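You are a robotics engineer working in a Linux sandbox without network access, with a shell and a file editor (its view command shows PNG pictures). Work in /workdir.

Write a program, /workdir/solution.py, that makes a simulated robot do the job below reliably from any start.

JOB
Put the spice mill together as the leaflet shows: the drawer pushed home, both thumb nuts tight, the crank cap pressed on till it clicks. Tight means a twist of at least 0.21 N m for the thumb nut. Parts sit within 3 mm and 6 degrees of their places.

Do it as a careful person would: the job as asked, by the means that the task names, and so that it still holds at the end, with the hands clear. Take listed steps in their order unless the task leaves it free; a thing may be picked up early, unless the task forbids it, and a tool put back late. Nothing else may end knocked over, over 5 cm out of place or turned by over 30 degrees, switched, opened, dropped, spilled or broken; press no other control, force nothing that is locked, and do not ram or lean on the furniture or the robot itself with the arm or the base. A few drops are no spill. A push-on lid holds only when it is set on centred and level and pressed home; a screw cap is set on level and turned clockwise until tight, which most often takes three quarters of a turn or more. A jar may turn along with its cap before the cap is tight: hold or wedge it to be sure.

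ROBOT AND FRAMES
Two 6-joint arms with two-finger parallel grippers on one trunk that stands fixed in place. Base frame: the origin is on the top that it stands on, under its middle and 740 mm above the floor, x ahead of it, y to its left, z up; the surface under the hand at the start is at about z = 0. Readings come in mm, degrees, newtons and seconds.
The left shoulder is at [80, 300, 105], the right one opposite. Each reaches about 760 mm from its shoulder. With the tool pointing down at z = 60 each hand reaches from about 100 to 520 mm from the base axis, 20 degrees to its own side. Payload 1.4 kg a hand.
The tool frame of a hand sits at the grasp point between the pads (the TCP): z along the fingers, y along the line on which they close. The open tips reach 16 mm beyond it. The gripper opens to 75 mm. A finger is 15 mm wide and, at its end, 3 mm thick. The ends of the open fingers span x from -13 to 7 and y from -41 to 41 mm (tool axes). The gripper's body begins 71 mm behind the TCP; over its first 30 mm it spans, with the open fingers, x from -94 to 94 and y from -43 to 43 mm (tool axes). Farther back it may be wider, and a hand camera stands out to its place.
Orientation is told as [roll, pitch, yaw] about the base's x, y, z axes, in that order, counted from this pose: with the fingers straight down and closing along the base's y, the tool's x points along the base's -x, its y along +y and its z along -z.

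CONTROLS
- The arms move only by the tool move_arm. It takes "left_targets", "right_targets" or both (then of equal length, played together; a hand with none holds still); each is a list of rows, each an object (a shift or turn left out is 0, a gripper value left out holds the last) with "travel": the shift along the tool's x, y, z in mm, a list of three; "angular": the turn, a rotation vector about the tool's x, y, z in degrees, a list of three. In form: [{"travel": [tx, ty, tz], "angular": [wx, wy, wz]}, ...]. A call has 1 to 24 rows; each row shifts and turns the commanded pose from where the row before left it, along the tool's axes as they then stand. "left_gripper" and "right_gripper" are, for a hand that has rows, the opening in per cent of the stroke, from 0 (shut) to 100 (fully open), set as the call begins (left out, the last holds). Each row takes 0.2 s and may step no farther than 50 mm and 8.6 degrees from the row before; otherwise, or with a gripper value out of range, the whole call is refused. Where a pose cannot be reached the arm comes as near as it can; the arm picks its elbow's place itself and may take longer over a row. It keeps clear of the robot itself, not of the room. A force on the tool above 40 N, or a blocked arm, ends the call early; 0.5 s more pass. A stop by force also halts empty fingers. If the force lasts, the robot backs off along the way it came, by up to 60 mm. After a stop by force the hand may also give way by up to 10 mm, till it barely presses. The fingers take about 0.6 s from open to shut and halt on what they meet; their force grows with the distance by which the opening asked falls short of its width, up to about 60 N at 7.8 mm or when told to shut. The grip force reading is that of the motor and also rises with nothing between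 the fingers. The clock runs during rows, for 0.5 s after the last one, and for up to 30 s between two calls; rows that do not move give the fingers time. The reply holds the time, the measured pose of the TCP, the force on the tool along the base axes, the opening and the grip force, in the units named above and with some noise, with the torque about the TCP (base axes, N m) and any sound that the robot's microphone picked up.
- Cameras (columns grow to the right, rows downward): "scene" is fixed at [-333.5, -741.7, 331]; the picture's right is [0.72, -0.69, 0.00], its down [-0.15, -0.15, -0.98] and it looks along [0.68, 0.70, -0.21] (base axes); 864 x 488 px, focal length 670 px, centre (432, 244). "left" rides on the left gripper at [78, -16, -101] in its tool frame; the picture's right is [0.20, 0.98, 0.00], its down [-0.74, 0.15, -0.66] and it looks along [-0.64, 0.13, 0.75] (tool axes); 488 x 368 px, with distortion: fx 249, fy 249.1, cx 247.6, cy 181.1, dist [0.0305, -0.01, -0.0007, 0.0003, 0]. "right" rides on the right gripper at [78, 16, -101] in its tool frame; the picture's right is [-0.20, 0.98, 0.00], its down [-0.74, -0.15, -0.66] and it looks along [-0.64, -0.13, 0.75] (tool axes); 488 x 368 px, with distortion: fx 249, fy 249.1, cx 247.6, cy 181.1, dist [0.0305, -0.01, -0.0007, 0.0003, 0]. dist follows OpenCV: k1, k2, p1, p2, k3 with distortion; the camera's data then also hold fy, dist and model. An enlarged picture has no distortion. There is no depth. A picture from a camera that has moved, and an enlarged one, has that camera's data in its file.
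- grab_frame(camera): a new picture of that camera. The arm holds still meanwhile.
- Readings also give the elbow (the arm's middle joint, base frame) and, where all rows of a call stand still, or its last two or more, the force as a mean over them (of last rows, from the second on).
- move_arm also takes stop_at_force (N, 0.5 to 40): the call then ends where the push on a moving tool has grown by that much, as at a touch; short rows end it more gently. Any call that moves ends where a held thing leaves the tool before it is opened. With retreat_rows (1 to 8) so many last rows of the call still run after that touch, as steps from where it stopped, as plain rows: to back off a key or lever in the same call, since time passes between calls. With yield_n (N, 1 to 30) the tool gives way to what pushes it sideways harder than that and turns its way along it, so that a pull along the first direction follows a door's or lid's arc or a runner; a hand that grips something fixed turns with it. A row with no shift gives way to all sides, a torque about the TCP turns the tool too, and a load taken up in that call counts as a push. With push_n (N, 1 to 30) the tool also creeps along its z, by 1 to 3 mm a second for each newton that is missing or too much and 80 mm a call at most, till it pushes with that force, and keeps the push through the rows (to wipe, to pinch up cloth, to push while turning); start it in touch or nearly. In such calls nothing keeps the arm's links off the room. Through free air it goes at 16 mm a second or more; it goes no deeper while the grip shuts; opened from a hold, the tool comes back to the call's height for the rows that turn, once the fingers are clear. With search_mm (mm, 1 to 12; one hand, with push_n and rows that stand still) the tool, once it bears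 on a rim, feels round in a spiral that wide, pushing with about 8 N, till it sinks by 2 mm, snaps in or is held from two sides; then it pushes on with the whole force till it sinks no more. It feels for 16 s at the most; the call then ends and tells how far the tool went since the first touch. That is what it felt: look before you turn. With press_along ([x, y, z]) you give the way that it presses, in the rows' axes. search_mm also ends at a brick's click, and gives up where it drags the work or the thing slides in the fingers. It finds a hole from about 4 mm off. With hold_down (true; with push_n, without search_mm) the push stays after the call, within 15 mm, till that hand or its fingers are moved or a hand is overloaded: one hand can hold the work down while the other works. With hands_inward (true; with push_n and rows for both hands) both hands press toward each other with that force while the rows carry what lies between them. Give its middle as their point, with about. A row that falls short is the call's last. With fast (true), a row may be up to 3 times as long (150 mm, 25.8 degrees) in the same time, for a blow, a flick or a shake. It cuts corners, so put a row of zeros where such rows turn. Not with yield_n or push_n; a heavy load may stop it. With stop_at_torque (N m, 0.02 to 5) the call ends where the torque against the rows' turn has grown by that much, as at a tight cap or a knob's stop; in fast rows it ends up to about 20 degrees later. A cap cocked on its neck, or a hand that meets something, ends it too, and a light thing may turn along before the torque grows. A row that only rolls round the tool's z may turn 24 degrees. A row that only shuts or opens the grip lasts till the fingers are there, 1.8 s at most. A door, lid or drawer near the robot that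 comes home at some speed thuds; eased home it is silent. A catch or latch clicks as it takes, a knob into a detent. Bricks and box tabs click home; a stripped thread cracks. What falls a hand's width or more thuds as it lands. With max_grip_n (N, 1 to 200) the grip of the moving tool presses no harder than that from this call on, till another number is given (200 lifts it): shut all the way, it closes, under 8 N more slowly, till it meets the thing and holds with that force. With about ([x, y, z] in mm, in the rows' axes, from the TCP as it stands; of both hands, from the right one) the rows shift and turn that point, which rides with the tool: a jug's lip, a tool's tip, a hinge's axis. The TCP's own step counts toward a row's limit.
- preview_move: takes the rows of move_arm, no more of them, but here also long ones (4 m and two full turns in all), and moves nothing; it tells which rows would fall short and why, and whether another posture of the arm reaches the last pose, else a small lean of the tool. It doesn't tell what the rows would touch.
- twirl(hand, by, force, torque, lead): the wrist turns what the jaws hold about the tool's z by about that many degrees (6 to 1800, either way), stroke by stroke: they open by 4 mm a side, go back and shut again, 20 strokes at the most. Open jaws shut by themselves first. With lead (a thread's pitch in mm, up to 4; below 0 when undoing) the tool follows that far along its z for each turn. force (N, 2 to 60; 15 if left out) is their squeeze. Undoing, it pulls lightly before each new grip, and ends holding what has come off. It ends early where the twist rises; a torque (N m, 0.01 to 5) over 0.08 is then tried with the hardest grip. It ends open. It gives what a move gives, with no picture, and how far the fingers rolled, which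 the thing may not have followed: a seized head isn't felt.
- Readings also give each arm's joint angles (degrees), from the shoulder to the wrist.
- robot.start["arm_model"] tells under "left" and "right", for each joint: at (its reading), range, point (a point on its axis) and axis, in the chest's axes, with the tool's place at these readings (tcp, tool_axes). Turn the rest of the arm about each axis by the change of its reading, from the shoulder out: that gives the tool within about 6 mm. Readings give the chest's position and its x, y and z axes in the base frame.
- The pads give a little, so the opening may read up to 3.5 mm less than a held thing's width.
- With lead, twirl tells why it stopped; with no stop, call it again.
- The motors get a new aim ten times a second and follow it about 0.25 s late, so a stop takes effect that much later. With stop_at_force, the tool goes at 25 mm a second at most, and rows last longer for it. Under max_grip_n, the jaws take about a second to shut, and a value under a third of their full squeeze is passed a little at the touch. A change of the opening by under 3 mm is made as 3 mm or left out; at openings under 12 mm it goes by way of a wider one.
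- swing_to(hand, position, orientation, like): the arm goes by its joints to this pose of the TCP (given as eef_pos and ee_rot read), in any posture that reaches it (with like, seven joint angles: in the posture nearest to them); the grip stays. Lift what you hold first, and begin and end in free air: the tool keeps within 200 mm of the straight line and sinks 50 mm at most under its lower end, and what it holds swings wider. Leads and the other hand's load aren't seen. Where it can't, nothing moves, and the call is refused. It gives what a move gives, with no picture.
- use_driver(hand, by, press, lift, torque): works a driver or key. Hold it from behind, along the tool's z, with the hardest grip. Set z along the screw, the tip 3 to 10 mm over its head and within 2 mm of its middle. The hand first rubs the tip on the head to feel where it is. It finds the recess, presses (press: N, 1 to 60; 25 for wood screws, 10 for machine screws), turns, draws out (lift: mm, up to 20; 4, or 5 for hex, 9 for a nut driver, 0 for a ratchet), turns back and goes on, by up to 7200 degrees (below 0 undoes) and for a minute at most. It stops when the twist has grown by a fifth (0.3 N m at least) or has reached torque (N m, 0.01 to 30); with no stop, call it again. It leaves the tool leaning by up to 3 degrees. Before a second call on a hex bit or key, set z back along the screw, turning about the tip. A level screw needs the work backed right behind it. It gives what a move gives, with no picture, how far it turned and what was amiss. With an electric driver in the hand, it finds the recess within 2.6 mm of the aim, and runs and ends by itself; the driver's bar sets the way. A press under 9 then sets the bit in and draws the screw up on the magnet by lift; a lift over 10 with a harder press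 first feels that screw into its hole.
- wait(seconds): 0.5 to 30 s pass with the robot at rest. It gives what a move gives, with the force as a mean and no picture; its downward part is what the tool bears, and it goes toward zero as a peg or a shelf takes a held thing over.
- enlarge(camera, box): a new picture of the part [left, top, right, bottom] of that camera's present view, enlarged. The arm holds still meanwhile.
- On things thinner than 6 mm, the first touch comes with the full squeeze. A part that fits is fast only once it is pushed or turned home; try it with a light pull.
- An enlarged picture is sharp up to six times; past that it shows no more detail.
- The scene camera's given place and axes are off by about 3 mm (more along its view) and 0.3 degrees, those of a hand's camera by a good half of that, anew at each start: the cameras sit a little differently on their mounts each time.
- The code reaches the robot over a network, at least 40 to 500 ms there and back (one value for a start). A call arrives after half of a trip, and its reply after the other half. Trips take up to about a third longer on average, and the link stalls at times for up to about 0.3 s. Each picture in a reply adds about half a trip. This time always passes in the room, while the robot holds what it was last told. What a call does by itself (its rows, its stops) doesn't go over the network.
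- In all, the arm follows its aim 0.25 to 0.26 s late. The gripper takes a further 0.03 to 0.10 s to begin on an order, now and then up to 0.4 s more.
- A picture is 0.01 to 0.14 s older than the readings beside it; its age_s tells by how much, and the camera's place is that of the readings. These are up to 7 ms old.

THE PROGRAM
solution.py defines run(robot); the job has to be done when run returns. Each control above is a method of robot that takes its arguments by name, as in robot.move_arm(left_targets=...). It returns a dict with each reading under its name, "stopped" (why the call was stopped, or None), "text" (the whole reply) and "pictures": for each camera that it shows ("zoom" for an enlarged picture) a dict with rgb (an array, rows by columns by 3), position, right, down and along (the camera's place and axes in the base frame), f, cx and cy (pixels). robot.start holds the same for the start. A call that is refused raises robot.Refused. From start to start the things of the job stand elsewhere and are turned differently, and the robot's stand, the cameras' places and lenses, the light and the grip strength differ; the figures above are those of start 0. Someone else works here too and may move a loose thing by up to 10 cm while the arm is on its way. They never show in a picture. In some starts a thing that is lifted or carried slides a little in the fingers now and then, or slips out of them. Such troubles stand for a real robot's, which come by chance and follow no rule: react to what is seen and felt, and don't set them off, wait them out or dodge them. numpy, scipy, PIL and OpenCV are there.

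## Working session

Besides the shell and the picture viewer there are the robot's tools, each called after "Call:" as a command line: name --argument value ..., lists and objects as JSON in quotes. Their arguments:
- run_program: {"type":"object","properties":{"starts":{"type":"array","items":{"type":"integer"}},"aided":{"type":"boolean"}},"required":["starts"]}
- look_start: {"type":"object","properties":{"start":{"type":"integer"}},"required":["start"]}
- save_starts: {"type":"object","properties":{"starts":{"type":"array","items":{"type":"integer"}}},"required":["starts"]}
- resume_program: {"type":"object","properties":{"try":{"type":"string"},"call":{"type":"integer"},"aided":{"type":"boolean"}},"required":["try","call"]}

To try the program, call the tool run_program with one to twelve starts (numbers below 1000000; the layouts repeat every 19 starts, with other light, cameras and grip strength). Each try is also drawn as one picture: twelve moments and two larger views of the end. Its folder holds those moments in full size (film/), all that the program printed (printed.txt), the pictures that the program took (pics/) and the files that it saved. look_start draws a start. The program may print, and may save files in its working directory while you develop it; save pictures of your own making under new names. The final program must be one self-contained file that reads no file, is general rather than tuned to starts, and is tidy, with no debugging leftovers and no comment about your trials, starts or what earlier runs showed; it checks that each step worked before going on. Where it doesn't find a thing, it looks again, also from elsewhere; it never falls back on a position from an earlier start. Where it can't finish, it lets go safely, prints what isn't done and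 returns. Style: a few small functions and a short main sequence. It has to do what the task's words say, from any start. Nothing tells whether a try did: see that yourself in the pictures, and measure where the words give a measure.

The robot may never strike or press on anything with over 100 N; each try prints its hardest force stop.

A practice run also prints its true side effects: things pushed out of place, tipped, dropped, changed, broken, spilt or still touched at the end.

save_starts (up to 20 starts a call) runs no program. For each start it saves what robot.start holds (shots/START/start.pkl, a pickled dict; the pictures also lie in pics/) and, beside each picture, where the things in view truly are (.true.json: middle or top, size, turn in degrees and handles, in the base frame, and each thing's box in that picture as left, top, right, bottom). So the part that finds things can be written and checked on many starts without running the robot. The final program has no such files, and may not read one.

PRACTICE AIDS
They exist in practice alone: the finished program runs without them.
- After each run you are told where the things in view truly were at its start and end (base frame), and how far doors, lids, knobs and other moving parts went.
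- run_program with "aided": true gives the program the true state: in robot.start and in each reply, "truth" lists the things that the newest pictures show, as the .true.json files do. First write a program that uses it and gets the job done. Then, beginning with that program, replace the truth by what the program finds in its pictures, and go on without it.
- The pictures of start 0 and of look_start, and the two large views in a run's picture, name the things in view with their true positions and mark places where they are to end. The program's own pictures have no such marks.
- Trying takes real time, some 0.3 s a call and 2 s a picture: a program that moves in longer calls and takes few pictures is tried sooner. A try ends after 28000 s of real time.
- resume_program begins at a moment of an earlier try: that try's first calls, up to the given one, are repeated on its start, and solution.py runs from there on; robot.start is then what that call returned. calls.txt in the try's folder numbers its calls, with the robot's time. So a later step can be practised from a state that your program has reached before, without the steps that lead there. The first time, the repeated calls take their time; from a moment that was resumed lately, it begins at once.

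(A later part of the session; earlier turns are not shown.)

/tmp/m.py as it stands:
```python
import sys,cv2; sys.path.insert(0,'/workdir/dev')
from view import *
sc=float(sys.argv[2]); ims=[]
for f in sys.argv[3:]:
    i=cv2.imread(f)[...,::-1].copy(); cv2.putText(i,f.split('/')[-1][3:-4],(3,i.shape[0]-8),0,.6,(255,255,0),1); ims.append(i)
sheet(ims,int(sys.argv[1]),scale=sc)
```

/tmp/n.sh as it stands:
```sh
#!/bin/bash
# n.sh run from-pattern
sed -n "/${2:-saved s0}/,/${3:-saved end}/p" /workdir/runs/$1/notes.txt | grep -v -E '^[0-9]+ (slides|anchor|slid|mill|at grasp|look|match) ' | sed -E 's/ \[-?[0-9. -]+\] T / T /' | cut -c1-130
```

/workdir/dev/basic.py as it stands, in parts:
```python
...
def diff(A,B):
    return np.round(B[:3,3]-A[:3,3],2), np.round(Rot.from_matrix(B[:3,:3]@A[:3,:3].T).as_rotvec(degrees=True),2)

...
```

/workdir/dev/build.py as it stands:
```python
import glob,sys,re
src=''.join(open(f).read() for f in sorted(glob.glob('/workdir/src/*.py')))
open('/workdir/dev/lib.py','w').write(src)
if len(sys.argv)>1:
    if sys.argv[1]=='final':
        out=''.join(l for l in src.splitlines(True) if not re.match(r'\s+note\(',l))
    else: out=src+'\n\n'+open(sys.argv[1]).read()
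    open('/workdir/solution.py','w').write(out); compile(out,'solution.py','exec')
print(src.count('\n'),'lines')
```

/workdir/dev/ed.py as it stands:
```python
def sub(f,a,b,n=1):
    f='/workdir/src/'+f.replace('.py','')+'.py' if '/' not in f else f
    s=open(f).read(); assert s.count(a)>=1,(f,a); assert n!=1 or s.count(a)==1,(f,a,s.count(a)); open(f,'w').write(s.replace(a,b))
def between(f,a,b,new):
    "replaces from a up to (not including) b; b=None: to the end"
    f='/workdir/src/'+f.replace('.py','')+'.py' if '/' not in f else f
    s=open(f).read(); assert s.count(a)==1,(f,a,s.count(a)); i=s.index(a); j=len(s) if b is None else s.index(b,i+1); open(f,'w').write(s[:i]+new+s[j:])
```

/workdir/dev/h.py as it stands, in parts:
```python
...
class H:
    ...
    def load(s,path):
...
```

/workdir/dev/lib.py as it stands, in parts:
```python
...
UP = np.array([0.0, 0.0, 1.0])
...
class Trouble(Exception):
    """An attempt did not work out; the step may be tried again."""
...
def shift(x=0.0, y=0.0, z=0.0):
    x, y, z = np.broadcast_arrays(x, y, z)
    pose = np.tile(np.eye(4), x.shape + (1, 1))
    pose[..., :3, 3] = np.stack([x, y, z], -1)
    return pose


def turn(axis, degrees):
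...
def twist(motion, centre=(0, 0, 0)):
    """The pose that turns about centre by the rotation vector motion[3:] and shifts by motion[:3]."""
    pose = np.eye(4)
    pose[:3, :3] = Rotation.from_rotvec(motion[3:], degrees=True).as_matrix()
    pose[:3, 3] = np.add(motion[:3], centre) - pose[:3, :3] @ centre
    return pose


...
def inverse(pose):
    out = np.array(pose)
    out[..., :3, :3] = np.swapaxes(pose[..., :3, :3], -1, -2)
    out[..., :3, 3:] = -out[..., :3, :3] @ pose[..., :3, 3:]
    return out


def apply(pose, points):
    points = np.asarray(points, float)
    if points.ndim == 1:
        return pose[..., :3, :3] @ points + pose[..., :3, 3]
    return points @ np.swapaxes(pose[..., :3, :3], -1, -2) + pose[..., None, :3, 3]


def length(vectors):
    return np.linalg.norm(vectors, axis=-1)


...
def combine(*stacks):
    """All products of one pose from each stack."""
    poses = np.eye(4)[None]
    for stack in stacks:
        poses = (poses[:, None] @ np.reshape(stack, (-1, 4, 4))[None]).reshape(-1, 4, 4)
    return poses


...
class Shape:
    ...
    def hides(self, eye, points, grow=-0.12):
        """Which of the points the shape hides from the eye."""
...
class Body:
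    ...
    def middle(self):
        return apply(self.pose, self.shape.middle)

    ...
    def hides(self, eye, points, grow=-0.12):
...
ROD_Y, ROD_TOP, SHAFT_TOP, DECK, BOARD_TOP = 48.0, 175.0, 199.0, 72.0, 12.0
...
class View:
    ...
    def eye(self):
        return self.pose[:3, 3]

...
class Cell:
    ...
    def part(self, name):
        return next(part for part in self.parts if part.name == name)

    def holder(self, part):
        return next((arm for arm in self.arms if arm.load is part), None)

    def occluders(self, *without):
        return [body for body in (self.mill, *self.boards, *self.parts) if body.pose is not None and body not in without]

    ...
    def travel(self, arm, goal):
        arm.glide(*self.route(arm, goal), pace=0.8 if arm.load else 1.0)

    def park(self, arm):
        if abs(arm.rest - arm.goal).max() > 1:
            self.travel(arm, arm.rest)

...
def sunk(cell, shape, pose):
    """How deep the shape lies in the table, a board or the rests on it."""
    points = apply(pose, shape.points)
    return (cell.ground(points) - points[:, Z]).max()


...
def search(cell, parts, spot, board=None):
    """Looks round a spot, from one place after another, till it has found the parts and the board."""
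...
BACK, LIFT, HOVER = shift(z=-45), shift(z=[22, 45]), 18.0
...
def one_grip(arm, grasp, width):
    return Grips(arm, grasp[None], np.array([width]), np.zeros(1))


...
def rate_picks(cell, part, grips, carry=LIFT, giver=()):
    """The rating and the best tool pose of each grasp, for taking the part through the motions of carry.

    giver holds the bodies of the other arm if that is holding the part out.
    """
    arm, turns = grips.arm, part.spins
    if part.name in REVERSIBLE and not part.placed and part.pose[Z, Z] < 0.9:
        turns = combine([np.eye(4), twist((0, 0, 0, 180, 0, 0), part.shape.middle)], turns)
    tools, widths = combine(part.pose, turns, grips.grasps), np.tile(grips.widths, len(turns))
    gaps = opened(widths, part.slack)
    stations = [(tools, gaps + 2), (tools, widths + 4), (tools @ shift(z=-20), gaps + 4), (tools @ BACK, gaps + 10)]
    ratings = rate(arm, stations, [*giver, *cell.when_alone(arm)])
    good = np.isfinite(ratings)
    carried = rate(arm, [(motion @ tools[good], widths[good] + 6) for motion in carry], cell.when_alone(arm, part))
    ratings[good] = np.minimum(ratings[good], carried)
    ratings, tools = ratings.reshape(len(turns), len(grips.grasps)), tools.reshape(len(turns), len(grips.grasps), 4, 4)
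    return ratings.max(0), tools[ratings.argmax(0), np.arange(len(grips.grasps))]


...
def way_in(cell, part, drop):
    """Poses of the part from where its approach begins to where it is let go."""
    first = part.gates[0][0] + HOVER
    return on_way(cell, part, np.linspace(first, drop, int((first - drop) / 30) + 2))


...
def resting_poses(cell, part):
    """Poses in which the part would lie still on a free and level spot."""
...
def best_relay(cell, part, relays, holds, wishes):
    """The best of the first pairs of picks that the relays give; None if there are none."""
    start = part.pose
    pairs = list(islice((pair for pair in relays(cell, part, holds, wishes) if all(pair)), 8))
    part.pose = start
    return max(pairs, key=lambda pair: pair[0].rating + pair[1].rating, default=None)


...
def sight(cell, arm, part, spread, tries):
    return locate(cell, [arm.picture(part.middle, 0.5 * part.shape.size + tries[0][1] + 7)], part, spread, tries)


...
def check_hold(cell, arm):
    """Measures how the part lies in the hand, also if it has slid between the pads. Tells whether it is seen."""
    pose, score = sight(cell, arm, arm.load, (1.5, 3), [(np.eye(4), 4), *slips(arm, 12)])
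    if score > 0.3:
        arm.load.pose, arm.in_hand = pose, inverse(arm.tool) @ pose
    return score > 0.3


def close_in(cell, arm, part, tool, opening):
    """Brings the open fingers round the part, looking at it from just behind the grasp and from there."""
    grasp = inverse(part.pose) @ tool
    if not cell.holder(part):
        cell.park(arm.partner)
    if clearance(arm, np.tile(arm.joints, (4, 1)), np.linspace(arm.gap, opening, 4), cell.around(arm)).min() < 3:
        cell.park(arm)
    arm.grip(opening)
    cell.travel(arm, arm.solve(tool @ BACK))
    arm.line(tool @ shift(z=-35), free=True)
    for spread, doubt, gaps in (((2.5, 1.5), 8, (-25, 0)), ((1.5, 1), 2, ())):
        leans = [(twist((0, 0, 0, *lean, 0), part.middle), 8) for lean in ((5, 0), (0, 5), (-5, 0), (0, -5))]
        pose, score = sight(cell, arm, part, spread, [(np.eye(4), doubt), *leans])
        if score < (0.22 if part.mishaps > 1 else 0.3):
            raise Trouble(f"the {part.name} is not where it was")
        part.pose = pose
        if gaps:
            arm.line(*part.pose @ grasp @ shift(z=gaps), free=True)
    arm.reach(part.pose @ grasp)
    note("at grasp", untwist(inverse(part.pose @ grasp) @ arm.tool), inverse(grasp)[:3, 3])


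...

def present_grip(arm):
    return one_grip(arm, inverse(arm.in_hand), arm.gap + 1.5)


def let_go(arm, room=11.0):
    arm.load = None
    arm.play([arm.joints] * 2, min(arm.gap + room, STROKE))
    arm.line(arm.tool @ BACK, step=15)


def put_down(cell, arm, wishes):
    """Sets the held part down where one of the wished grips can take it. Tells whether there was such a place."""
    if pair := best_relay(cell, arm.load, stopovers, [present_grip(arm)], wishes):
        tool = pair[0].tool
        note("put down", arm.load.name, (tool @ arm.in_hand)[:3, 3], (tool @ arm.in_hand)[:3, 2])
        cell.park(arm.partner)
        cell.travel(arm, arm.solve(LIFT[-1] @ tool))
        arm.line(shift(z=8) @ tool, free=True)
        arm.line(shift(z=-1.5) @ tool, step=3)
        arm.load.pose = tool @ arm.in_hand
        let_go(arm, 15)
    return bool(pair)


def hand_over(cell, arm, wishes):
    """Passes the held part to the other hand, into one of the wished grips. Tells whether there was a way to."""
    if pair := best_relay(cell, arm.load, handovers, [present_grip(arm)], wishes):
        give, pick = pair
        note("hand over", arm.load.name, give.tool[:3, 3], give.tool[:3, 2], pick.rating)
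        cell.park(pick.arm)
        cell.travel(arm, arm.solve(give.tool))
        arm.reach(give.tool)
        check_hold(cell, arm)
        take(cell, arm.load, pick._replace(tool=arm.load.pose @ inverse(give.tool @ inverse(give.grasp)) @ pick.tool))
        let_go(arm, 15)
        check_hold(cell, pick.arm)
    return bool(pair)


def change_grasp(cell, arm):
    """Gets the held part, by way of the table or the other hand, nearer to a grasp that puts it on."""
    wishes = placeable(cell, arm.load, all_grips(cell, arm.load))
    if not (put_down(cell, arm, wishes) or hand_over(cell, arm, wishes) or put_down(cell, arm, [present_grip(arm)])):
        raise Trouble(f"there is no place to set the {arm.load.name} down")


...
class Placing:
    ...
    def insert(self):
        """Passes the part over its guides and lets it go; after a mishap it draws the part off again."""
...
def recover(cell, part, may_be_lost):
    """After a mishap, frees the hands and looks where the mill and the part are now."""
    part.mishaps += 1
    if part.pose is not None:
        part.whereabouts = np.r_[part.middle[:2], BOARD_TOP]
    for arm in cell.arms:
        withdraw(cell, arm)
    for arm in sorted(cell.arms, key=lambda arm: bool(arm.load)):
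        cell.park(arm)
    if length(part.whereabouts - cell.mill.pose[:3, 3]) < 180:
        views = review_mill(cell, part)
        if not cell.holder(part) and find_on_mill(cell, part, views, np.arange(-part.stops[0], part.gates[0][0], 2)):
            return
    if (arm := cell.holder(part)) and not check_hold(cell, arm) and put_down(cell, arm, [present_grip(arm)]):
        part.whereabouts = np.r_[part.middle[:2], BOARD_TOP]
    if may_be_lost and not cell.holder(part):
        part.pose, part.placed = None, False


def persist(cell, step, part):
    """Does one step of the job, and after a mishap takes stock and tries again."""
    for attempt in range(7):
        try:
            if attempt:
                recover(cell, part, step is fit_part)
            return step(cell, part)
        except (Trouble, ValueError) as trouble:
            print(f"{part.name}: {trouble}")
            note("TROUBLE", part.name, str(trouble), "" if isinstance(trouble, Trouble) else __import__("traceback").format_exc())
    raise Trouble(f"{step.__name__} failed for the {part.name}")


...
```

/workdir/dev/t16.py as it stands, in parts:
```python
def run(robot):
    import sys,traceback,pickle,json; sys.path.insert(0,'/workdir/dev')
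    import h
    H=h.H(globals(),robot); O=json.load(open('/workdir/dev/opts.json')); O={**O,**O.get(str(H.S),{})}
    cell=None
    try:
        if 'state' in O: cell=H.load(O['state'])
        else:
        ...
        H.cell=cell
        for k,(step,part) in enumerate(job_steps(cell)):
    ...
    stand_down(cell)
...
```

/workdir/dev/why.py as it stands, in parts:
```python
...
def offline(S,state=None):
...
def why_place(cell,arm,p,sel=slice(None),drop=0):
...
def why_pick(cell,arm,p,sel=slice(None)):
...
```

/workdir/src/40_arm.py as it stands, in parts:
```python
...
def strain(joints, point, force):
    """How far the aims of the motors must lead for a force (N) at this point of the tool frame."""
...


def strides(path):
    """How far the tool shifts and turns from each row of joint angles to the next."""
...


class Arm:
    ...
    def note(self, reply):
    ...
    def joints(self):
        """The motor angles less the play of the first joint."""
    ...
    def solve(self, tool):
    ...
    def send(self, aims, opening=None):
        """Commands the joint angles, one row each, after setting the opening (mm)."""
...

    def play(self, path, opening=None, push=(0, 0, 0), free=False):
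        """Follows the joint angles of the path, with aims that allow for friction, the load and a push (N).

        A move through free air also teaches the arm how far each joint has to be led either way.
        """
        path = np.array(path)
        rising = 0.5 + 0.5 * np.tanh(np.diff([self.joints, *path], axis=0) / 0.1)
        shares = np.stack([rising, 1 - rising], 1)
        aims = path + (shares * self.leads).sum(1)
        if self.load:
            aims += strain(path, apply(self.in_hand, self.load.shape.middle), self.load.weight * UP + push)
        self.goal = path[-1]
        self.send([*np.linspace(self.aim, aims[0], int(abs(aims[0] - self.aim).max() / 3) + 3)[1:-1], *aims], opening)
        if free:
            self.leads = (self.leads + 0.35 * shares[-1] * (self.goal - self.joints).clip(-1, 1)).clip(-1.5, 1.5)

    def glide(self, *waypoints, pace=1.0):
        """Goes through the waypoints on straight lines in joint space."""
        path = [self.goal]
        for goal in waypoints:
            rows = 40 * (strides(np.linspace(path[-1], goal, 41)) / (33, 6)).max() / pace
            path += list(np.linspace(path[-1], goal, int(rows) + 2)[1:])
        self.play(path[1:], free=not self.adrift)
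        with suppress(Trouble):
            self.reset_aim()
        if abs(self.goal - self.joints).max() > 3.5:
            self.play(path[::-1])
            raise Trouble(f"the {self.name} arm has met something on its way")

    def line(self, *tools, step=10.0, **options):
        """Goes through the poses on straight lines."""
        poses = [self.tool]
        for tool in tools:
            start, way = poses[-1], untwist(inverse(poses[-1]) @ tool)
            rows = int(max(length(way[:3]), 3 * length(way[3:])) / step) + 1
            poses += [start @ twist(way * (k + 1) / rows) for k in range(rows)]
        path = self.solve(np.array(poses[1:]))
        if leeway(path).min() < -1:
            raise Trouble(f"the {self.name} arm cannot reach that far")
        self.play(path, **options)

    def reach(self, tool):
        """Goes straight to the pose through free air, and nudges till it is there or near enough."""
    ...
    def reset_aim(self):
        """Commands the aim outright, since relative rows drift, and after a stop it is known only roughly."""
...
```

```bash
cd /workdir; python3 - <<'E'
import sys; sys.path.insert(0,'dev')
from ed import *
between('40_arm','    def play(self','    def line(self','''    def play(self, path, opening=None, push=(0, 0, 0), free=False):
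        """Follows the joint angles of the path, with aims that allow for friction, the load and a push (N).

        A move through free air also teaches the arm how far each joint has to be led either way, and is
        taken back if it meets something.
        """
        start, path = self.joints, np.array(path)
        rising = 0.5 + 0.5 * np.tanh(np.diff([start, *path], axis=0) / 0.1)
        shares = np.stack([rising, 1 - rising], 1)
        aims = path + (shares * self.leads).sum(1)
        if self.load:
            aims += strain(path, apply(self.in_hand, self.load.shape.middle), self.load.weight * UP + push)
        self.goal = path[-1]
        self.send([*np.linspace(self.aim, aims[0], int(abs(aims[0] - self.aim).max() / 3) + 3)[1:-1], *aims], opening)
        if free and (length(self.reply[self.name + "_force"]) > 11 or abs(self.goal - self.joints).max() > 4):
            self.play([*path[::-1], start])
            raise Trouble(f"the {self.name} arm has met something on its way")
        if free and not self.adrift:
            self.leads = (self.leads + 0.35 * shares[-1] * (self.goal - self.joints).clip(-1, 1)).clip(-1.5, 1.5)

    def glide(self, *waypoints, pace=1.0):
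        """Goes through the waypoints on straight lines in joint space."""
        path = [self.goal]
        for goal in waypoints:
            rows = 40 * (strides(np.linspace(path[-1], goal, 41)) / (33, 6)).max() / pace
            path += list(np.linspace(path[-1], goal, int(rows) + 2)[1:])
        self.play(path[1:], free=True)
        with suppress(Trouble):
            self.reset_aim()

''')
between('80_handle','    for spread, doubt, gaps in','    note("at grasp"','''    find_again(cell, arm, part, (2.5, 1.5), 8)
    arm.line(*part.pose @ grasp @ shift(z=[-25, 0]), free=True)
    if not cell.holder(part):
        find_again(cell, arm, part, (1.5, 1), 2)
    arm.reach(part.pose @ grasp)
''')
sub('80_handle','def close_in(','''def find_again(cell, arm, part, spread, doubt):
    """Measures the pose of a part that lies before the open fingers."""
    leans = [(twist((0, 0, 0, *lean, 0), part.middle), 8) for lean in ((5, 0), (0, 5), (-5, 0), (0, -5))]
    pose, score = sight(cell, arm, part, spread, [(np.eye(4), doubt), *leans])
    if score < (0.22 if part.mishaps > 1 else 0.3):
        raise Trouble(f"the {part.name} is not where it was")
    part.pose = pose


def close_in(''')
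sub('90_main','for attempt in range(7):','for attempt in range(9):')
E
grep -n "def note" -A8 src/40_arm.py | head -12; echo '{"skip":1,"21":{"skip":0}}' > dev/opts.json; python3 dev/build.py dev/t16.py
```

```text
87:    def note(self, reply):
88-        pose = shift(*reply[self.name + "_eef_pos"])
89-        pose[:3, :3] = Rotation.from_euler("xyz", reply[self.name + "_ee_rot"], degrees=True).as_matrix()
90-        self.motors = joints_for(inverse(self.foot) @ pose @ DOWN)
91-        self.gap, self.reply = reply[self.name + "_finger_gap"], reply
92-        if self.load:
93-            self.load.pose = self.tool @ self.in_hand
94-
95-    def call(self, control, **arguments):
1996 lines
```

```bash
cd /workdir; echo '{}' > dev/opts.json
```

```text
(no output)
```

Call:
run_program --starts '[21,24]' --aided true

```text
start 21: the program ran to its end; ended at 657 s after 307 calls; force stops 0; side effects: mill ring is still touched; picture: runs/055_start21/film.png
truly, at the start (base frame, mm): spice drawer middle [259.0, 404.0, 35.0], turned 86.0 degrees; brass bush middle [215.0, 304.0, 9.0], turned -180.0 degrees; burr shaft middle [374.0, 403.0, 78.0], turned -46.0 degrees; ring burr middle [409.0, 537.0, 30.0], turned 130.0 degrees; copper hopper middle [403.0, 278.0, 33.0], turned 9.0 degrees; black pillar middle [470.0, -186.0, 48.0], turned -89.0 degrees; black pillar middle [471.0, -246.0, 48.0], turned -89.0 degrees; white spacer middle [478.0, -283.0, 19.0], turned 52.0 degrees; mill crank middle [404.0, -127.0, 41.0], turned -89.0 degrees; thumb nut middle [343.0, -205.0, 19.0], turned 77.0 degrees; thumb nut middle [407.0, -262.0, 19.0], turned 121.0 degrees; red crank cap middle [386.0, -203.0, 21.0], turned -121.0 degrees; cream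 burr board middle [373.0, 410.0, 14.0], turned -90.0 degrees; cream parts board middle [370.0, -167.0, 13.0], turned -89.0 degrees; mill body middle [371.0, 110.0, 87.0], turned -90.0 degrees; green staff t-shirt middle [635.0, -264.0, 46.0], its own corners (two of the hem, then the upper outer ends) [[536.0, -221.0, 2.0], [568.0, -240.0, 2.0], [537.0, -303.0, 31.0], [539.0, -290.0, 4.0]], the middle of its top edge [693.0, -285.0, 78.0], 12% lying open
truly, at the end (base frame, mm): spice drawer middle [359.0, 110.0, 35.0], turned -89.0 degrees; brass bush middle [386.0, 110.0, 73.0], turned -140.0 degrees; burr shaft middle [386.0, 110.0, 133.0], turned -91.0 degrees; ring burr middle [273.0, 392.0, 293.0], turned 114.0 degrees; copper hopper middle [403.0, 278.0, 33.0], turned 9.0 degrees; black pillar middle [470.0, -186.0, 48.0], turned -89.0 degrees; black pillar middle [471.0, -246.0, 48.0], turned -89.0 degrees; bridge bar middle [269.0, -139.0, 24.0], turned -89.0 degrees; white spacer middle [478.0, -283.0, 19.0], turned 52.0 degrees; mill crank middle [404.0, -127.0, 41.0], turned -89.0 degrees; thumb nut middle [343.0, -205.0, 19.0], turned 77.0 degrees; thumb nut middle [407.0, -262.0, 19.0], turned 121.0 degrees; red crank cap middle [386.0, -203.0, 21.0], turned -121.0 degrees; cream burr board middle [373.0, 410.0, 14.0], turned -90.0 degrees; cream parts board middle [370.0, -167.0, 13.0], turned -89.0 degrees; mill body middle [371.0, 110.0, 87.0], turned -90.0 degrees
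calls 144 cpu 75 real 273 board [2 1] | board [-2 -1] | drawer [2 0 0] | bush [1 1 0] | shaft [1 0 0] | burr [2 0 0] tilt 14/12 | hopper [1 0 0] | pillar [-1 -1  0] | pillar [-2 -1  0] | bridge [-1 -1  0] | nut [-2  0  0] | nut [-1 -1  0] | spacer [-1 -1  0] | ring [-2  0  0] | crank [-1  0  0] | cap [-1 -1  0]
burr: there is no place to set the burr down
burr: there is no place to set the burr down
burr: there is no place to set the burr down
burr: there is no place to set the burr down
burr: there is no place to set the burr down
burr: there is no place to set the burr down
burr: there is no place to set the burr down
burr: there is no place to set the burr down
burr: there is no place to set the burr down
Traceback (most recent call last):
  File "solution.py", line 2011, in run
    persist(cell,step,part); H.note('TRUE',H.errors(cell,[part])); H.save(cell,f's{k+1}')
    ~~~~~~~^^^^^^^^^^^^^^^^
  File "solution.py", line 1947, in persist
    raise Trouble(f"{step.__name__} failed for the {part.name}")
<run_path>.Trouble: fit_part failed for the burr
drawer [-2  0 -1] t0 y1 | bush [-2  0  0] t0 | shaft [-2  0  0] t0 mill [371.0, 110.0] -90.0
calls 307 real 783

start 24: the program ran to its end; ended at 1928 s after 883 calls; force stops 0; side effects: none; picture: runs/055_start24/film.png
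truly, at the start (base frame, mm): spice drawer middle [328.0, 474.0, 35.0], turned 111.0 degrees; brass bush middle [229.0, 304.0, 21.0], turned -174.0 degrees; burr shaft middle [434.0, 283.0, 66.0], turned 95.0 degrees; ring burr middle [507.0, 445.0, 31.0], turned -115.0 degrees; copper hopper middle [373.0, 350.0, 36.0], turned -90.0 degrees; black pillar middle [473.0, -210.0, 48.0], turned -90.0 degrees; black pillar middle [473.0, -270.0, 48.0], turned -90.0 degrees; white spacer middle [511.0, -261.0, 19.0], turned -178.0 degrees; red grind ring middle [175.0, -165.0, 5.0], turned 48.0 degrees; mill crank middle [408.0, -150.0, 41.0], turned -90.0 degrees; thumb nut middle [467.0, -87.0, 19.0], turned -99.0 degrees; thumb nut middle [461.0, -148.0, 19.0], turned -137.0 degrees; red crank cap middle [368.0, -106.0, 21.0], turned 84.0 degrees; cream parts board middle [373.0, -190.0, 13.0], turned -90.0 degrees; cream burr board middle [373.0, 410.0, 14.0], turned -90.0 degrees; mill body middle [371.0, 110.0, 87.0], turned -90.0 degrees
truly, at the end (base frame, mm): spice drawer middle [359.0, 110.0, 35.0], turned -90.0 degrees; brass bush middle [388.0, 111.0, 73.0], turned 141.0 degrees; burr shaft middle [388.0, 110.0, 134.0], turned 89.0 degrees; ring burr middle [388.0, 110.0, 91.0], turned 90.0 degrees; copper hopper middle [387.0, 110.0, 128.0], turned -172.0 degrees; black pillar middle [388.0, 158.0, 116.0], turned -73.0 degrees; black pillar middle [386.0, 62.0, 116.0], turned -47.0 degrees; bridge bar middle [387.0, 110.0, 156.0], turned -91.0 degrees; white spacer middle [388.0, 110.0, 168.0], turned -134.0 degrees; red grind ring middle [388.0, 109.0, 179.0], turned 88.0 degrees; mill crank middle [388.0, 73.0, 202.0], turned -91.0 degrees;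 thumb nut middle [387.0, 158.0, 167.0], turned -103.0 degrees; thumb nut middle [387.0, 62.0, 167.0], turned -152.0 degrees; red crank cap middle [388.0, 109.0, 201.0], turned 141.0 degrees; cream burr board middle [373.0, 410.0, 14.0], turned -90.0 degrees; cream parts board middle [373.0, -190.0, 13.0], turned -90.0 degrees
calls 151 cpu 94 real 324 board [ 1 -1] | board [0 0] | drawer [ 1 -1  0] | bush [ 0 -1  0] | shaft [0 0 0] | burr [ 1 -2  0] | hopper [ 0 -1  0] | pillar [ 0 -1  0] | pillar [ 0 -2  0] | bridge [ 0 -1  0] | nut [ 0 -1  0] | nut [ 0 -1  0] | spacer [ 0 -2  0] | ring [ 0 -1  0] | crank [ 0 -1  0] | cap [0 0 0]
nut: the nut is not where it was
drawer [-2  0 -1] t0 y0 | bush [0 1 0] t0 | shaft [0 0 1] t1 | burr [0 0 0] t0 y180 | hopper [0 0 0] t0 | pillar [ -2 -96   0] t0 | pillar [-2  0  0] t0 | bridge [0 0 0] t0 y-1 | nut [  0 -96   0] t0 | nut [0 0 0] t0 | spacer [0 0 1] t4 | ring [ 0 -1  0] t5 | crank [ 0 -2 -2] t5 y-1 | cap [ 0 -1  1] t1 mill [371.0, 110.0] -90.0
calls 883 real 2257
```

```bash
cd /workdir; /tmp/n.sh 055_start21 "saved s3" | head -24;  /tmp/n.sh 055_start24 | grep -E "pick|TROUBLE|put down|hand over|hop [1-9]|press|stroke|saved s1[0-3]" | cut -c1-130; cat runs/055_*/resets.txt | sort -k3,3nr | head -14 | cut -c1-220; cat runs/055_*/resets.txt | wc -l;  cat runs/055_*/resets.txt | awk '{s+=$NF} END {print s}'
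```

```text
282 == saved s3 cpu 133 real 607 clock 553.10
282 pick burr left 20.85 [ 0.7 0.5 -0.6] -0.81
291 fit burr 1 [63.7] T [ 2 -1 -1] 15/12
293 fit burr 1 [53.1] T [ 2 -1  0] 15/12
295 gripped 57.90 58.00 57.40 [-0.1 -0.3 0.2 -0.3 0.  0.3]
297 fit burr 1 [69.7] T [2 1 1] 13/12
297 place -inf 0
297 place -inf 0
297 TROUBLE burr there is no place to set the burr down 
300 fit burr 1 [70.3] T [3 0 1] 7/5
300 place -inf 0
300 place -inf 0
300 TROUBLE burr there is no place to set the burr down 
301 fit burr 1 [67.5] T [3 0 0] 6/5
301 place -inf 0
301 place -inf 0
301 TROUBLE burr there is no place to set the burr down 
302 fit burr 1 [70.6] T [3 0 0] 6/5
302 place -inf 0
302 place -inf 0
302 TROUBLE burr there is no place to set the burr down 
303 fit burr 1 [70.] T [3 0 0] 6/5
303 place -inf 0
303 place -inf 0
151 pick drawer left 5.14 [ 0.7 0.3 -0.7] -0.74
169 put down drawer [182.8 81.  0. ] [ 0. -0. 1.]
176 pick drawer right 25.09 [-0.  0.8 -0.6] -0.64
211 pick bush left 20.32 [ 0.1 0.2 -1. ] -0.21
240 hop 1 8 [ 0.2 0.4 -5.6] [ 0.2 -1.2 0.6]
245 pick shaft left 26.05 [ 0.8 0.1 -0.6] -0.81
275 pick burr left 16.79 [ 0.1 0.5 -0.9] -0.50
310 hop 1 103 [ 0.7 0.7 -7.5] [ 1.8 -1. -1.2]
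315 pick hopper left 26.82 [ 0.7 0.1 -0.7] -0.74
351 hop 1 6 [ 3.7 -1.4 -0.7] [-1.7 0.  0.6]
352 hop 2 6 [ 0.6 -4. -1.3] [ 1.3 -1.  4. ]
353 hop 3 6 [ 5. -1.9 -0.4] [0.9 0.7 3.7]
354 hop 4 6 [ 3.8 -1.6 -0.7] [1.5 1.7 3.1]
364 hop 5 6 [ 1.9 -2.6 -1.3] [0. 1.8 4.2]
365 hop 6 6 [ 4.3 -0.6 0.7] [0.6 0.5 3.6]
366 hop 7 6 [ 0.7 -0.6 -4.7] [-0.3 -0.4 0.4]
371 pick pillar left 22.42 [ 0.2 -0.8 -0.6] -0.81
405 pick pillar right 24.66 [ 0.8 0.2 -0.6] -0.81
433 pick bridge right 19.90 [-0.  0.7 -0.7] -0.74
478 pick nut left 21.46 [ 0.6 -0.4 -0.7] -0.74
508 pick nut right 22.24 [ 0.5 0.5 -0.7] -0.74
517 TROUBLE nut the nut is not where it was 
528 pick nut right 22.51 [ 0.6 0.4 -0.7] -0.74
553 hop 1 15 [-0.5 0.6 -6.9] [2.3 1.4 0. ]
558 == saved s10 cpu 205 real 1256 clock 1099.70
558 stroke left 14.48 105 [ 0.4 0.2 -0.9]
616 == saved s11 cpu 207 real 1524 clock 1320.10
616 stroke right 15.95 120 [-0.2 0.9 -0.4]
670 == saved s12 cpu 210 real 1799 clock 1327.30
670 stroke left 14.48 105 [ 0.4 0.2 -0.9]
684 == saved s13 cpu 212 real 1826 clock 1548.60
684 pick spacer right 21.91 [ 0.7 0. -0.7] -0.74
720 pick ring right 22.77 [ 0.7 0.1 -0.7] -0.74
762 pick shaft left 3.79 [ 0.5 -0.5 -0.7] -0.74
787 pick crank left 16.16 [ 0. -0.6 -0.8] -0.59
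821 pick cap right 22.27 [ 0.7 0.2 -0.7] -0.74
853 pick cap left 37.53 [ 0.5 -0.1 -0.9] -0.50
867 press 6 0.78 [-0.5 0.3 5.5] [ 1. -1.8 -0.7 0.  0.2 0.3] 
868 press 9 -0.70 [0.6 0.7 7.9] [ 1.7 -0.6 0.5 0.1 0.5 0.2] 
722 l 1.17 [ 1.2  0.   0.  -0.  -0.9 -0.6] 14 lee 13.7 [-59. -38. 101.  43.  -0.  -0.] [ 25. -37. 121.  58.  43.  68.] [ 208. -184.  254.] [252.  97. 314.] 0.6
837 r 1.16 [ 0.1  0.6 -1.2  0.6 -0.1  0. ] 40 lee 20.7 [ 29. -15.  51.  -5. -22. -16.] [ 47.  29. 142.  55.  19.  21.] [275. 134.  32.] [373. 409. 243.] 1.2
139 r 1.07 [ 1.1 -0.2  0.1 -0.1 -0.7 -0.2] 23 lee 3.3 [ -28.  -49.   95.   66.  -11. -100.] [ 45.   5. 126.  80.  30. -67.] [123. -34. 183.] [324. 132. 192.] 0.5
510 l 1.04 [ 1.  -0.  -0.2  0.2 -0.7 -0.4] 37 lee 13.4 [-29. -39. 101.  31.  -0.  -0.] [ 26. -16. 116.  58.   8.   5.] [ 206. -147.  188.] [321.  97. 315.] 0.5
56 r 1.0 [-0.   0.8 -1.   0.2  0.   0. ] 9 lee 10.0 [ 55.   5.  53.  62. -34.  45.] [79. 35. 77. 77.  1. 62.] [201. 308. 194.] [261. 404. 254.] 0.6
373 r 0.94 [-0.9 -0.2  0.1  0.   0.8  0.1] 24 lee 13.8 [-25. -38. 102.  -7. -32.  -0.] [ 66.   3. 119.  58.   0.   2.] [208. -97. 161.] [370. 373. 312.] 0.6
543 r 0.93 [ 0.   0.5 -0.9  0.4 -0.  -0. ] 34 lee 42.3 [16. -1. 79. -6. -6. -4.] [ 50.  14. 131.  38.  12.  14.] [322. 135.  27.] [401. 363. 219.] 1.0
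880 l 0.93 [ 0.9 -0.  -0.1  0.1 -0.1 -0.3] 13 lee 13.6 [-26. -38.  81.  57.  -7.  -0.] [ 25. -12. 102.  64.   1.  17.] [ 209. -168.  310.] [282. 101. 318.] 1.3
793 l 0.87 [ 0.1  0.1  0.9  0.1  0.  -0. ] 26 lee 25.2 [-46. -18.  55.  41. -27. -41.] [-14.  44.  91.  52. -23.   5.] [ 300. -443.   75.] [ 366. -148.  360.] 0.5
8 r 0.85 [-0.9 -0.2  0.5 -0.1  0.6  0.2] 11 lee 13.4 [-25. -39.  85.  58.  -0.  -0.] [  0.  -6. 102.  63.   0.   0.] [208. -99. 252.] [336.   4. 311.] 1.1
88 l 0.84 [-0.8 -0.  -0.  -0.   0.3  0.1] 15 lee 2.7 [ -8. -49.  83.  83. -20.  72.] [ 37.  10. 118.  84.   4.  92.] [121. -47. 197.] [317. 117. 224.] 0.5
147 r 0.79 [ 0.8 -0.3  0.2  0.  -0.4 -0. ] 22 lee 3.9 [-32. -45.  90.  75.   4. -99.] [ 27.   9. 114.  83.  39. -49.] [ 92. -61. 215.] [359. 109. 236.] 0.6
281 l 0.78 [ 0.   0.   0.8 -0.1 -0.  -0. ] 53 lee 17.7 [-41. -34.  66.   8.  15.  10.] [ 11.  34. 130.  63.  27.  64.] [ 280. -197.   82.] [460. 126. 279.] 1.0
59 r 0.77 [ 0.   0.5 -0.8  0.  -0.  -0. ] 11 lee 7.8 [ 69.  14.  44.  74. -41.  -3.] [ 75.  37.  66.  79. -15.  47.] [206. 334. 210.] [214. 398. 251.] 0.9
196
154.6
```

```bash
cd /workdir; cat dev/why.py; grep -E "twist|stroke|TROUBLE" runs/055_start24/notes.txt | awk '$2!="twist" || $5>9 {print}' | cut -c1-120 | head -60
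```

```text
import sys,time,pickle; sys.path.insert(0,'/workdir/dev')
from lib import *; import lib as L, truth, dbg
np.set_printoptions(linewidth=200)
def offline(S,state=None):
    class R: start=pickle.load(open(f'/workdir/shots/{S%19}/start.pkl','rb'))
    cell=Cell(R); cell.unseen.pose=None
    if state is None:
        cell.mill.pose=cell.backdrop.pose=shift(*dbg.MILLXY[S%19]); truth.seed(L,cell,truth.shots(S%19))
        for a in cell.arms: a.aim=a.goal=a.motors=a.rest; a.gap=0
    else:
        st=pickle.load(open(state,'rb')); cell.mill.pose=cell.backdrop.pose=st['mill']
        for b,p in zip(cell.boards,st['boards']): b.pose=p
        for p,d in zip(cell.parts,st['parts']): p.pose,p.placed=d['pose'],d['placed']
        for a,d in zip(cell.arms,st['arms']): vars(a).update(d); a.load=None if d['load'] is None else cell.parts[d['load']]
    return cell
def nm(b):
    if b is None: return 'self'
    return getattr(b,'name',None) or ([k for k,v in vars(L).items() if v is b.shape]+['otherarm'])[0]
def explain(arm,st,bodies):
    alive=np.all([leeway(arm.solve(t))>2 for t,_ in st],0); print(' ',arm.name,'ik',[int((leeway(arm.solve(t))>2).sum()) for t,_ in st],alive.sum(),'of',len(alive))
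    for k,(t,g) in enumerate(st):
        bad={}
        for b in [None]+bodies:
            r=clearance(arm,arm.solve(t[alive]),g[alive],[b] if b else [])
            if (r<=0).sum()>bad.get('self',0): bad[nm(b)]=int((r<=0).sum())
        alive[alive]=clearance(arm,arm.solve(t[alive]),g[alive],bodies)>0
        print('    ',k,bad,alive.sum())
    return alive
def why_place(cell,arm,p,sel=slice(None),drop=0):
    way=[combine(pose,p.spins,p.grasps[sel]) for pose in way_in(cell,p,drop)]; w=np.tile(p.widths[sel],len(p.spins))
    return explain(arm,[(way[-1],opened(w,10)),*((t,w) for t in way),(way[-1]@BACK,opened(w,10))],cell.when_alone(arm,p))
def why_pick(cell,arm,p,sel=slice(None)):
    t=combine(p.pose,p.spins,p.grasps[sel]); w=np.tile(p.widths[sel],len(p.spins))
    return explain(arm,[(t,opened(w,p.slack)+2),(t,w+4),(t@shift(z=-20),opened(w,p.slack)+4),(t@BACK,opened(w,p.slack)+10)],cell.when_alone(arm))
517 TROUBLE nut the nut is not where it was 
558 stroke left 14.48 105 [ 0.4 0.2 -0.9]
610 twist 0.31 1 10.00 26.50 [ 0.3 -1.6 1. ] [ 0.5 0.2 -0.3 -0.1 0.3 -0.3]
611 twist 0.31 2 10.00 26.50 [ 1.4 -1.2 1.3] [ 0.3 0.2 -0.2 -0.1 0.2 -0.3]
612 twist 0.31 3 27.00 26.50 [-1.4 -1. -0.4] [ 0.4 0.7 -0.1 -0.3 0. -1. ]
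613 twist 0.31 4 20.00 25.80 [-0.3 -0.6 0.4] [-0.1 0.6 0.1 -0.2 -0.1 -1.6]
614 twist 0.31 5 53.00 25.50 [-0.3 -2.9 -3.9] [-0.  0.7 -0. -0.7 0.1 -2.4]
616 stroke right 15.95 120 [-0.2 0.9 -0.4]
664 twist 0.55 0 29.00 26.80 [ 1.3 -3.6 0.5] [-0.9 -1.4 1.6 0.1 0.2 -0.8]
666 twist 0.22 0 29.00 26.80 [3.2 0.7 0.7] [-0.7 -1.  1.9 -0.8 -0.4 -1.2]
668 twist 0.22 2 72.00 26.00 [6.4 1.2 1.2] [-0.9 -1.8 0.5 -0.8 -0.2 -1.3]
670 stroke left 14.48 105 [ 0.4 0.2 -0.9]
681 twist 0.00 0 20.00 25.80 [ 0.7 -2.  2.4] [-1.2 0.4 0.2 -0.4 -0.3 -1.2]
682 twist 0.00 1 63.00 25.80 [ 1.4 -2.9 2. ] [-1.1 0.4 0.2 -0.8 -0.4 -3.2]
```

```bash
cd /workdir/runs; python3 - <<'E'
import re,numpy as np
for d in ('055_start21','055_start24'):
    J={}
    for l in open(d+'/joints.txt'):
        w=l.split(); J[int(w[0])]=(w[3],np.array(re.search(r'\[(.*?)\]',l).group(1).split(),float))
    A=[]
    for l in open(d+'/resets.txt'):
        w=l.split()
        if w[0]=='REFUSED': print(l); continue
        n=int(w[0]); ch=np.array(re.search(r'\[(.*?)\]',l).group(1).split(),float)
        if n-1 in J:
            s=np.array(['-0+'.index(c)-1 for c in J[n-1][0]]); A.append((s*ch,s*J[n-1][1],s*(J[n-1][1]-ch)))
    A=np.array(A); print(d,len(A))
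    for k,t in enumerate(('change along motion','short before','short after')): print(' ',t,A[:,k].mean(0).round(2),A[:,k].std(0).round(2),A[:,k].min(0).round(1),A[:,k].max(0).round(1))
E
cd /workdir; python3 - <<'E'
import sys; sys.path.insert(0,'dev')
from why import *
L.note=lambda *a,**k:None
cell=offline(21,'runs/055_start21/state_end.pkl'); arm=cell.arms[0]; p=arm.load
print(inverse(arm.in_hand).round(2), arm.gap, arm.leads.round(2))
g=present_grip(arm); p.grasps,p.widths=g.grasps,g.widths
for drop in (0,24): why_place(cell,arm,p,drop=drop)
for pose in way_in(cell,p,24): print(arm.solve(combine(pose,p.spins,p.grasps)).round(0))
n=0
for pose in resting_poses(cell,p):
    p.pose=pose; n+=1
    if n<5: print(pose[:3,3]); why_pick(cell,arm,p)
print(n)
E
```

```text
055_start21 62
  change along motion [0.1  0.09 0.13 0.08 0.05 0.08] [0.19 0.16 0.22 0.15 0.14 0.17] [-0.2 -0.1 -0.3 -0.3 -0.2 -0.2] [1.1 0.8 1.  0.5 0.7 0.7]
  short before [ 0.02 -0.02  0.06  0.02  0.04  0.02] [0.34 0.29 0.34 0.3  0.31 0.28] [-0.9 -0.6 -0.6 -1.2 -0.9 -1.1] [1.3 0.8 0.8 0.6 0.9 0.7]
  short after [-0.08 -0.11 -0.07 -0.06 -0.01 -0.07] [0.24 0.24 0.31 0.27 0.26 0.21] [-0.9 -0.6 -0.7 -1.2 -0.8 -0.9] [0.5 0.4 0.7 0.5 0.5 0.4]
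055_start24 134
  change along motion [0.16 0.1  0.16 0.08 0.05 0.08] [0.25 0.16 0.24 0.15 0.17 0.14] [-0.2 -0.1 -0.1 -0.3 -0.2 -0.1] [1.2 0.6 1.2 0.6 0.9 0.6]
  short before [ 0.03 -0.03  0.07  0.06  0.03  0.01] [0.39 0.32 0.39 0.3  0.33 0.28] [-0.9 -0.8 -1.2 -0.8 -0.7 -1. ] [1.4 0.8 1.2 0.7 1.2 0.8]
  short after [-0.13 -0.13 -0.09 -0.02 -0.01 -0.08] [0.26 0.27 0.31 0.28 0.28 0.22] [-0.9 -0.9 -1.1 -0.9 -0.8 -0.9] [0.4 0.5 0.8 0.6 0.6 0.5]
[[-0.45 -0.03  0.89 -3.59]
 [-0.01  1.    0.02  0.52]
 [-0.89 -0.   -0.45 31.09]
 [ 0.    0.    0.    1.  ]] 57.9 [[ 0.39  0.53  0.39  0.66  0.49  0.52]
 [-0.26 -0.46 -0.61 -0.49 -0.41 -0.38]]
  left ik [1, 1, 1, 1, 1, 1, 1, 1] 1 of 2
     0 {'MILL': 1} 0
     1 {} 0
     2 {} 0
     3 {} 0
     4 {} 0
     5 {} 0
     6 {} 0
     7 {} 0
  left ik [1, 1, 1, 1, 1, 1, 1, 1] 1 of 2
     0 {'MILL': 1} 0
     1 {} 0
     2 {} 0
     3 {} 0
     4 {} 0
     5 {} 0
     6 {} 0
     7 {} 0
[[-46. -12. 105.  32.  43.  26.]
 [ nan  nan  nan  nan  nan  nan]]
[[-46. -13. 111.  27.  43.  26.]
 [ nan  nan  nan  nan  nan  nan]]
[[-46. -13. 117.  21.  43.  26.]
 [ nan  nan  nan  nan  nan  nan]]
[[-46. -13. 122.  16.  43.  26.]
 [ nan  nan  nan  nan  nan  nan]]
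[[-46. -12. 127.  10.  43.  26.]
 [ nan  nan  nan  nan  nan  nan]]
[[-47. -10. 131.   4.  43.  27.]
 [ nan  nan  nan  nan  nan  nan]]
[316.32 415.34  12.  ]
  left ik [1, 1, 1, 1] 1 of 2
     0 {'self': 1} 0
     1 {} 0
     2 {} 0
     3 {} 0
[217.43 212.25   0.  ]
  left ik [0, 0, 0, 0] 0 of 2
     0 {} 0
     1 {} 0
     2 {} 0
     3 {} 0
[398.49 441.9   12.  ]
  left ik [1, 1, 1, 1] 1 of 2
     0 {'self': 1} 0
     1 {} 0
     2 {} 0
     3 {} 0
[344.42 383.21  12.  ]
  left ik [1, 1, 1, 1] 1 of 2
     0 {'self': 1} 0
     1 {} 0
     2 {} 0
     3 {} 0
41
```

```bash
cd /workdir; python3 - <<'E'
import sys; sys.path.insert(0,'dev')
from ed import *
sub('40_arm','''        if free and (length(self.reply[self.name + "_force"]) > 11 or abs(self.goal - self.joints).max() > 4):
            self.play([*path[::-1], start])
            raise Trouble(f"the {self.name} arm has met something on its way")
        if free and not self.adrift:
            self.leads = (self.leads + 0.35 * shares[-1] * (self.goal - self.joints).clip(-1, 1)).clip(-1.5, 1.5)
''','''        if not free:
            return
        if self.adrift or abs(self.goal - start).max() > 15:
            with suppress(Trouble):
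                self.reset_aim()
        if length(self.reply[self.name + "_force"]) > 11 or abs(self.goal - self.joints).max() > 4:
            self.play([*path[::-1], start])
            raise Trouble(f"the {self.name} arm has met something on its way")
        self.leads = (self.leads + 0.35 * shares[-1] * (self.goal - self.joints).clip(-1, 1)).clip(-1.5, 1.5)
''')
sub('40_arm','''        self.play(path[1:], free=True)
        with suppress(Trouble):
            self.reset_aim()
''','''        self.play(path[1:], free=True)
''')
between('80_handle','def present_grip','def let_go','''def present_grip(arm, swing=0):
    """The grip that the arm has, or would have if the part swung by so many degrees between the pads."""
    return one_grip(arm, inverse(turn(Y, swing) @ arm.in_hand), arm.gap + 1.5)


''')
between('80_handle','def put_down','def hand_over','''def put_down(cell, arm, wishes, swing=0):
    """Sets the held part down where one of the wished grips can take it. Tells whether there was such a place.

    With a swing, the part is let go leaning by that much, and tips onto its base.
    """
    part = arm.load
    if pair := best_relay(cell, part, stopovers, [present_grip(arm, swing)], wishes):
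        give = pair[0]
        tool = shift(z=sunk(cell, part.shape, give.tool @ arm.in_hand)) @ give.tool
        note("put down", part.name, swing, (tool @ arm.in_hand)[:3, 3], (tool @ arm.in_hand)[:3, 2])
        cell.park(arm.partner)
        cell.travel(arm, arm.solve(LIFT[-1] @ tool))
        arm.line(shift(z=8) @ tool, free=True)
        arm.line(shift(z=-1.5) @ tool, step=3)
        part.pose = give.tool @ inverse(give.grasp)
        part.whereabouts = np.r_[part.middle[:2], BOARD_TOP]
        let_go(arm, 15)
    return bool(pair)


def set_aside(cell, arm):
    """Sets the held part down anywhere. Tells whether there was a place."""
    return any(put_down(cell, arm, [present_grip(arm, swing)], swing) for swing in (0, -12, 12, -25, 25))


''')
sub('80_handle','or put_down(cell, arm, [present_grip(arm)])):','or set_aside(cell, arm)):')
sub('90_main','''    if (arm := cell.holder(part)) and not check_hold(cell, arm) and put_down(cell, arm, [present_grip(arm)]):
        part.whereabouts = np.r_[part.middle[:2], BOARD_TOP]
''','''    if (arm := cell.holder(part)) and not check_hold(cell, arm):
        set_aside(cell, arm)
''')
sub('90_main','''                put_down(cell, arm, [present_grip(arm)])
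''','''                set_aside(cell, arm)
''')
E
python3 dev/build.py dev/t16.py; python3 - <<'E'
import sys; sys.path.insert(0,'/workdir/dev')
from why import *
L.note=lambda *a,**k:None
cell=offline(21,'/workdir/runs/055_start21/state_end.pkl'); arm=cell.arms[0]; p=arm.load
for sw in (0,-12,12,-25,25):
    t=time.time(); g=present_grip(arm,sw); pair=best_relay(cell,p,stopovers,[g],[g]); print(sw,pair and (pair[0].rating,pair[0].tool[:3,3],sunk(cell,p.shape,pair[0].tool@arm.in_hand)),time.time()-t)
E
grep -E "saved s3" runs/055_start21/notes.txt; python3 /tmp/m.py 3 0.9 runs/055_start24/fit051[4-7]*; awk '$1>=508 && $1<=540' runs/055_start24/notes.txt | cut -c1-140
```

```text
2010 lines
0 None 0.3185601234436035
-12 (np.float64(5.484212471775759), array([313.24, 417.26,  43.09]), np.float64(5.976004360199827)) 0.20967435836791992
12 None 0.30944228172302246
-25 (np.float64(5.540511724180021), array([289.33, 430.67,  43.09]), np.float64(10.615560999576255)) 0.1907799243927002
25 None 0.2967381477355957
282 == saved s3 cpu 133 real 607 clock 553.10
508 slides [0.7 0.7] [ 0.1 -0.3 0.3] [-0.4 -0.2 -0.8]
508 mill 0.59 [ 0.1 0.3 -0.  0. -0. -0.1]
508 anchor 0.64 [-0.1 0.1 -0. -0. -0.1 0.1]
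508 anchor 0.60 [ 0.1 -0.3 -0.2 0. -0.  0. ]
508 result nut [57.4 58.8] [-0.9 -0.5 0.1 0.2 0.6 0. ] T [ 0 -1  1] 1/0
508 TRUE nut [0 0 6] t0 mill [371.0, 110.0] -90.0
508 == saved s9 cpu 188 real 1165 clock 1022.50
508 pick nut right 22.24 [ 0.5 0.5 -0.7] -0.74
515 fit nut 1 [52.4] [-0.4 0.2 -0.  0.  0.1 0. ] T [3 0 0] 0/0
517 fit nut 5 [26.9] [ 0.5 -0.4 0.4 0.1 -0.1 0. ] T [3 0 0] 0/0
517 TROUBLE nut the nut is not where it was 
524 look 0 [ 455. -140.  12.] [-2.2 -0.5 9.7]
525 match nut 4.63 0.66 0 1.00 -1.61 [ 453. -139.9  20.7] 0.38
528 confirm nut 5 0.57 0.69 2.12 [ 453.7 -139.8  16.9] 0.00
528 pick nut right 22.51 [ 0.6 0.4 -0.7] -0.74
534 fit nut 5 [40.4] [ 1.5 -0.7 0.7 -0.4 0. -0. ] T [4 0 1] 0/0
536 fit nut 1 [54.] [-0.2 0.2 -0.3 0.1 -0.3 0. ] T [4 0 0] 0/0
538 at grasp [ 0.7 -0.3 -0.2 0.1 0.1 0.2] [ 8.2 -0. 17.5]
539 gripped 26.50 28.00 48.50 [ 1.1 -0. -0.3 0.  0.3 0.1]
```

View /tmp/a.png

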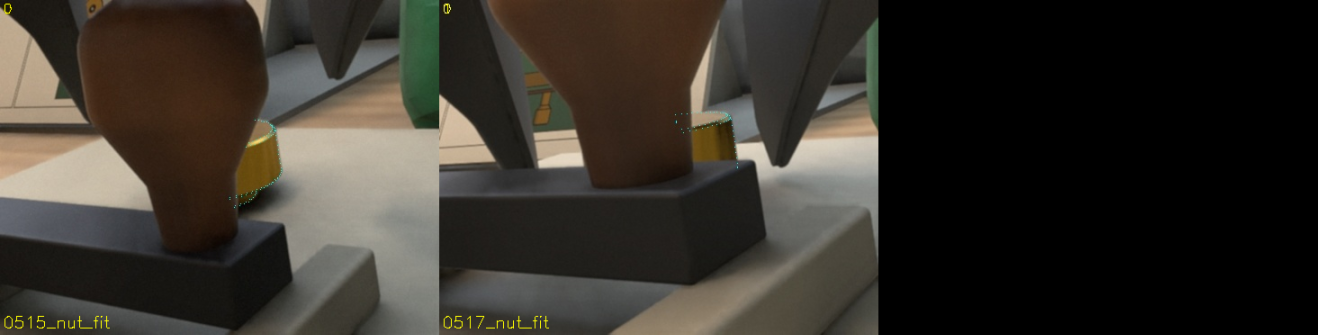

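```bash
cd /workdir; python3 - <<'E'
import sys; sys.path.insert(0,'dev')
from ed import *
sub('70_plan','''    ratings[good] = np.minimum(ratings[good], carried)
''','''    eyes = (tools[good] @ shift(z=-15) @ arm.mount)[:, :3, 3]
    hidden = np.any([body.hides(part.middle, eyes, 3) for body in cell.occluders(part)], 0)
    ratings[good] = np.minimum(ratings[good], carried) - 4 * hidden
''')
E
echo '{"skip":1}' > dev/opts.json; python3 dev/build.py dev/t16.py; timeout 100 python3 dev/feas.py 5 2>&1 | tail -20
```

```text
2012 lines
5 drawer via [183.  74.   0.] z1 left>right 20 20 18s | burr low 13
```

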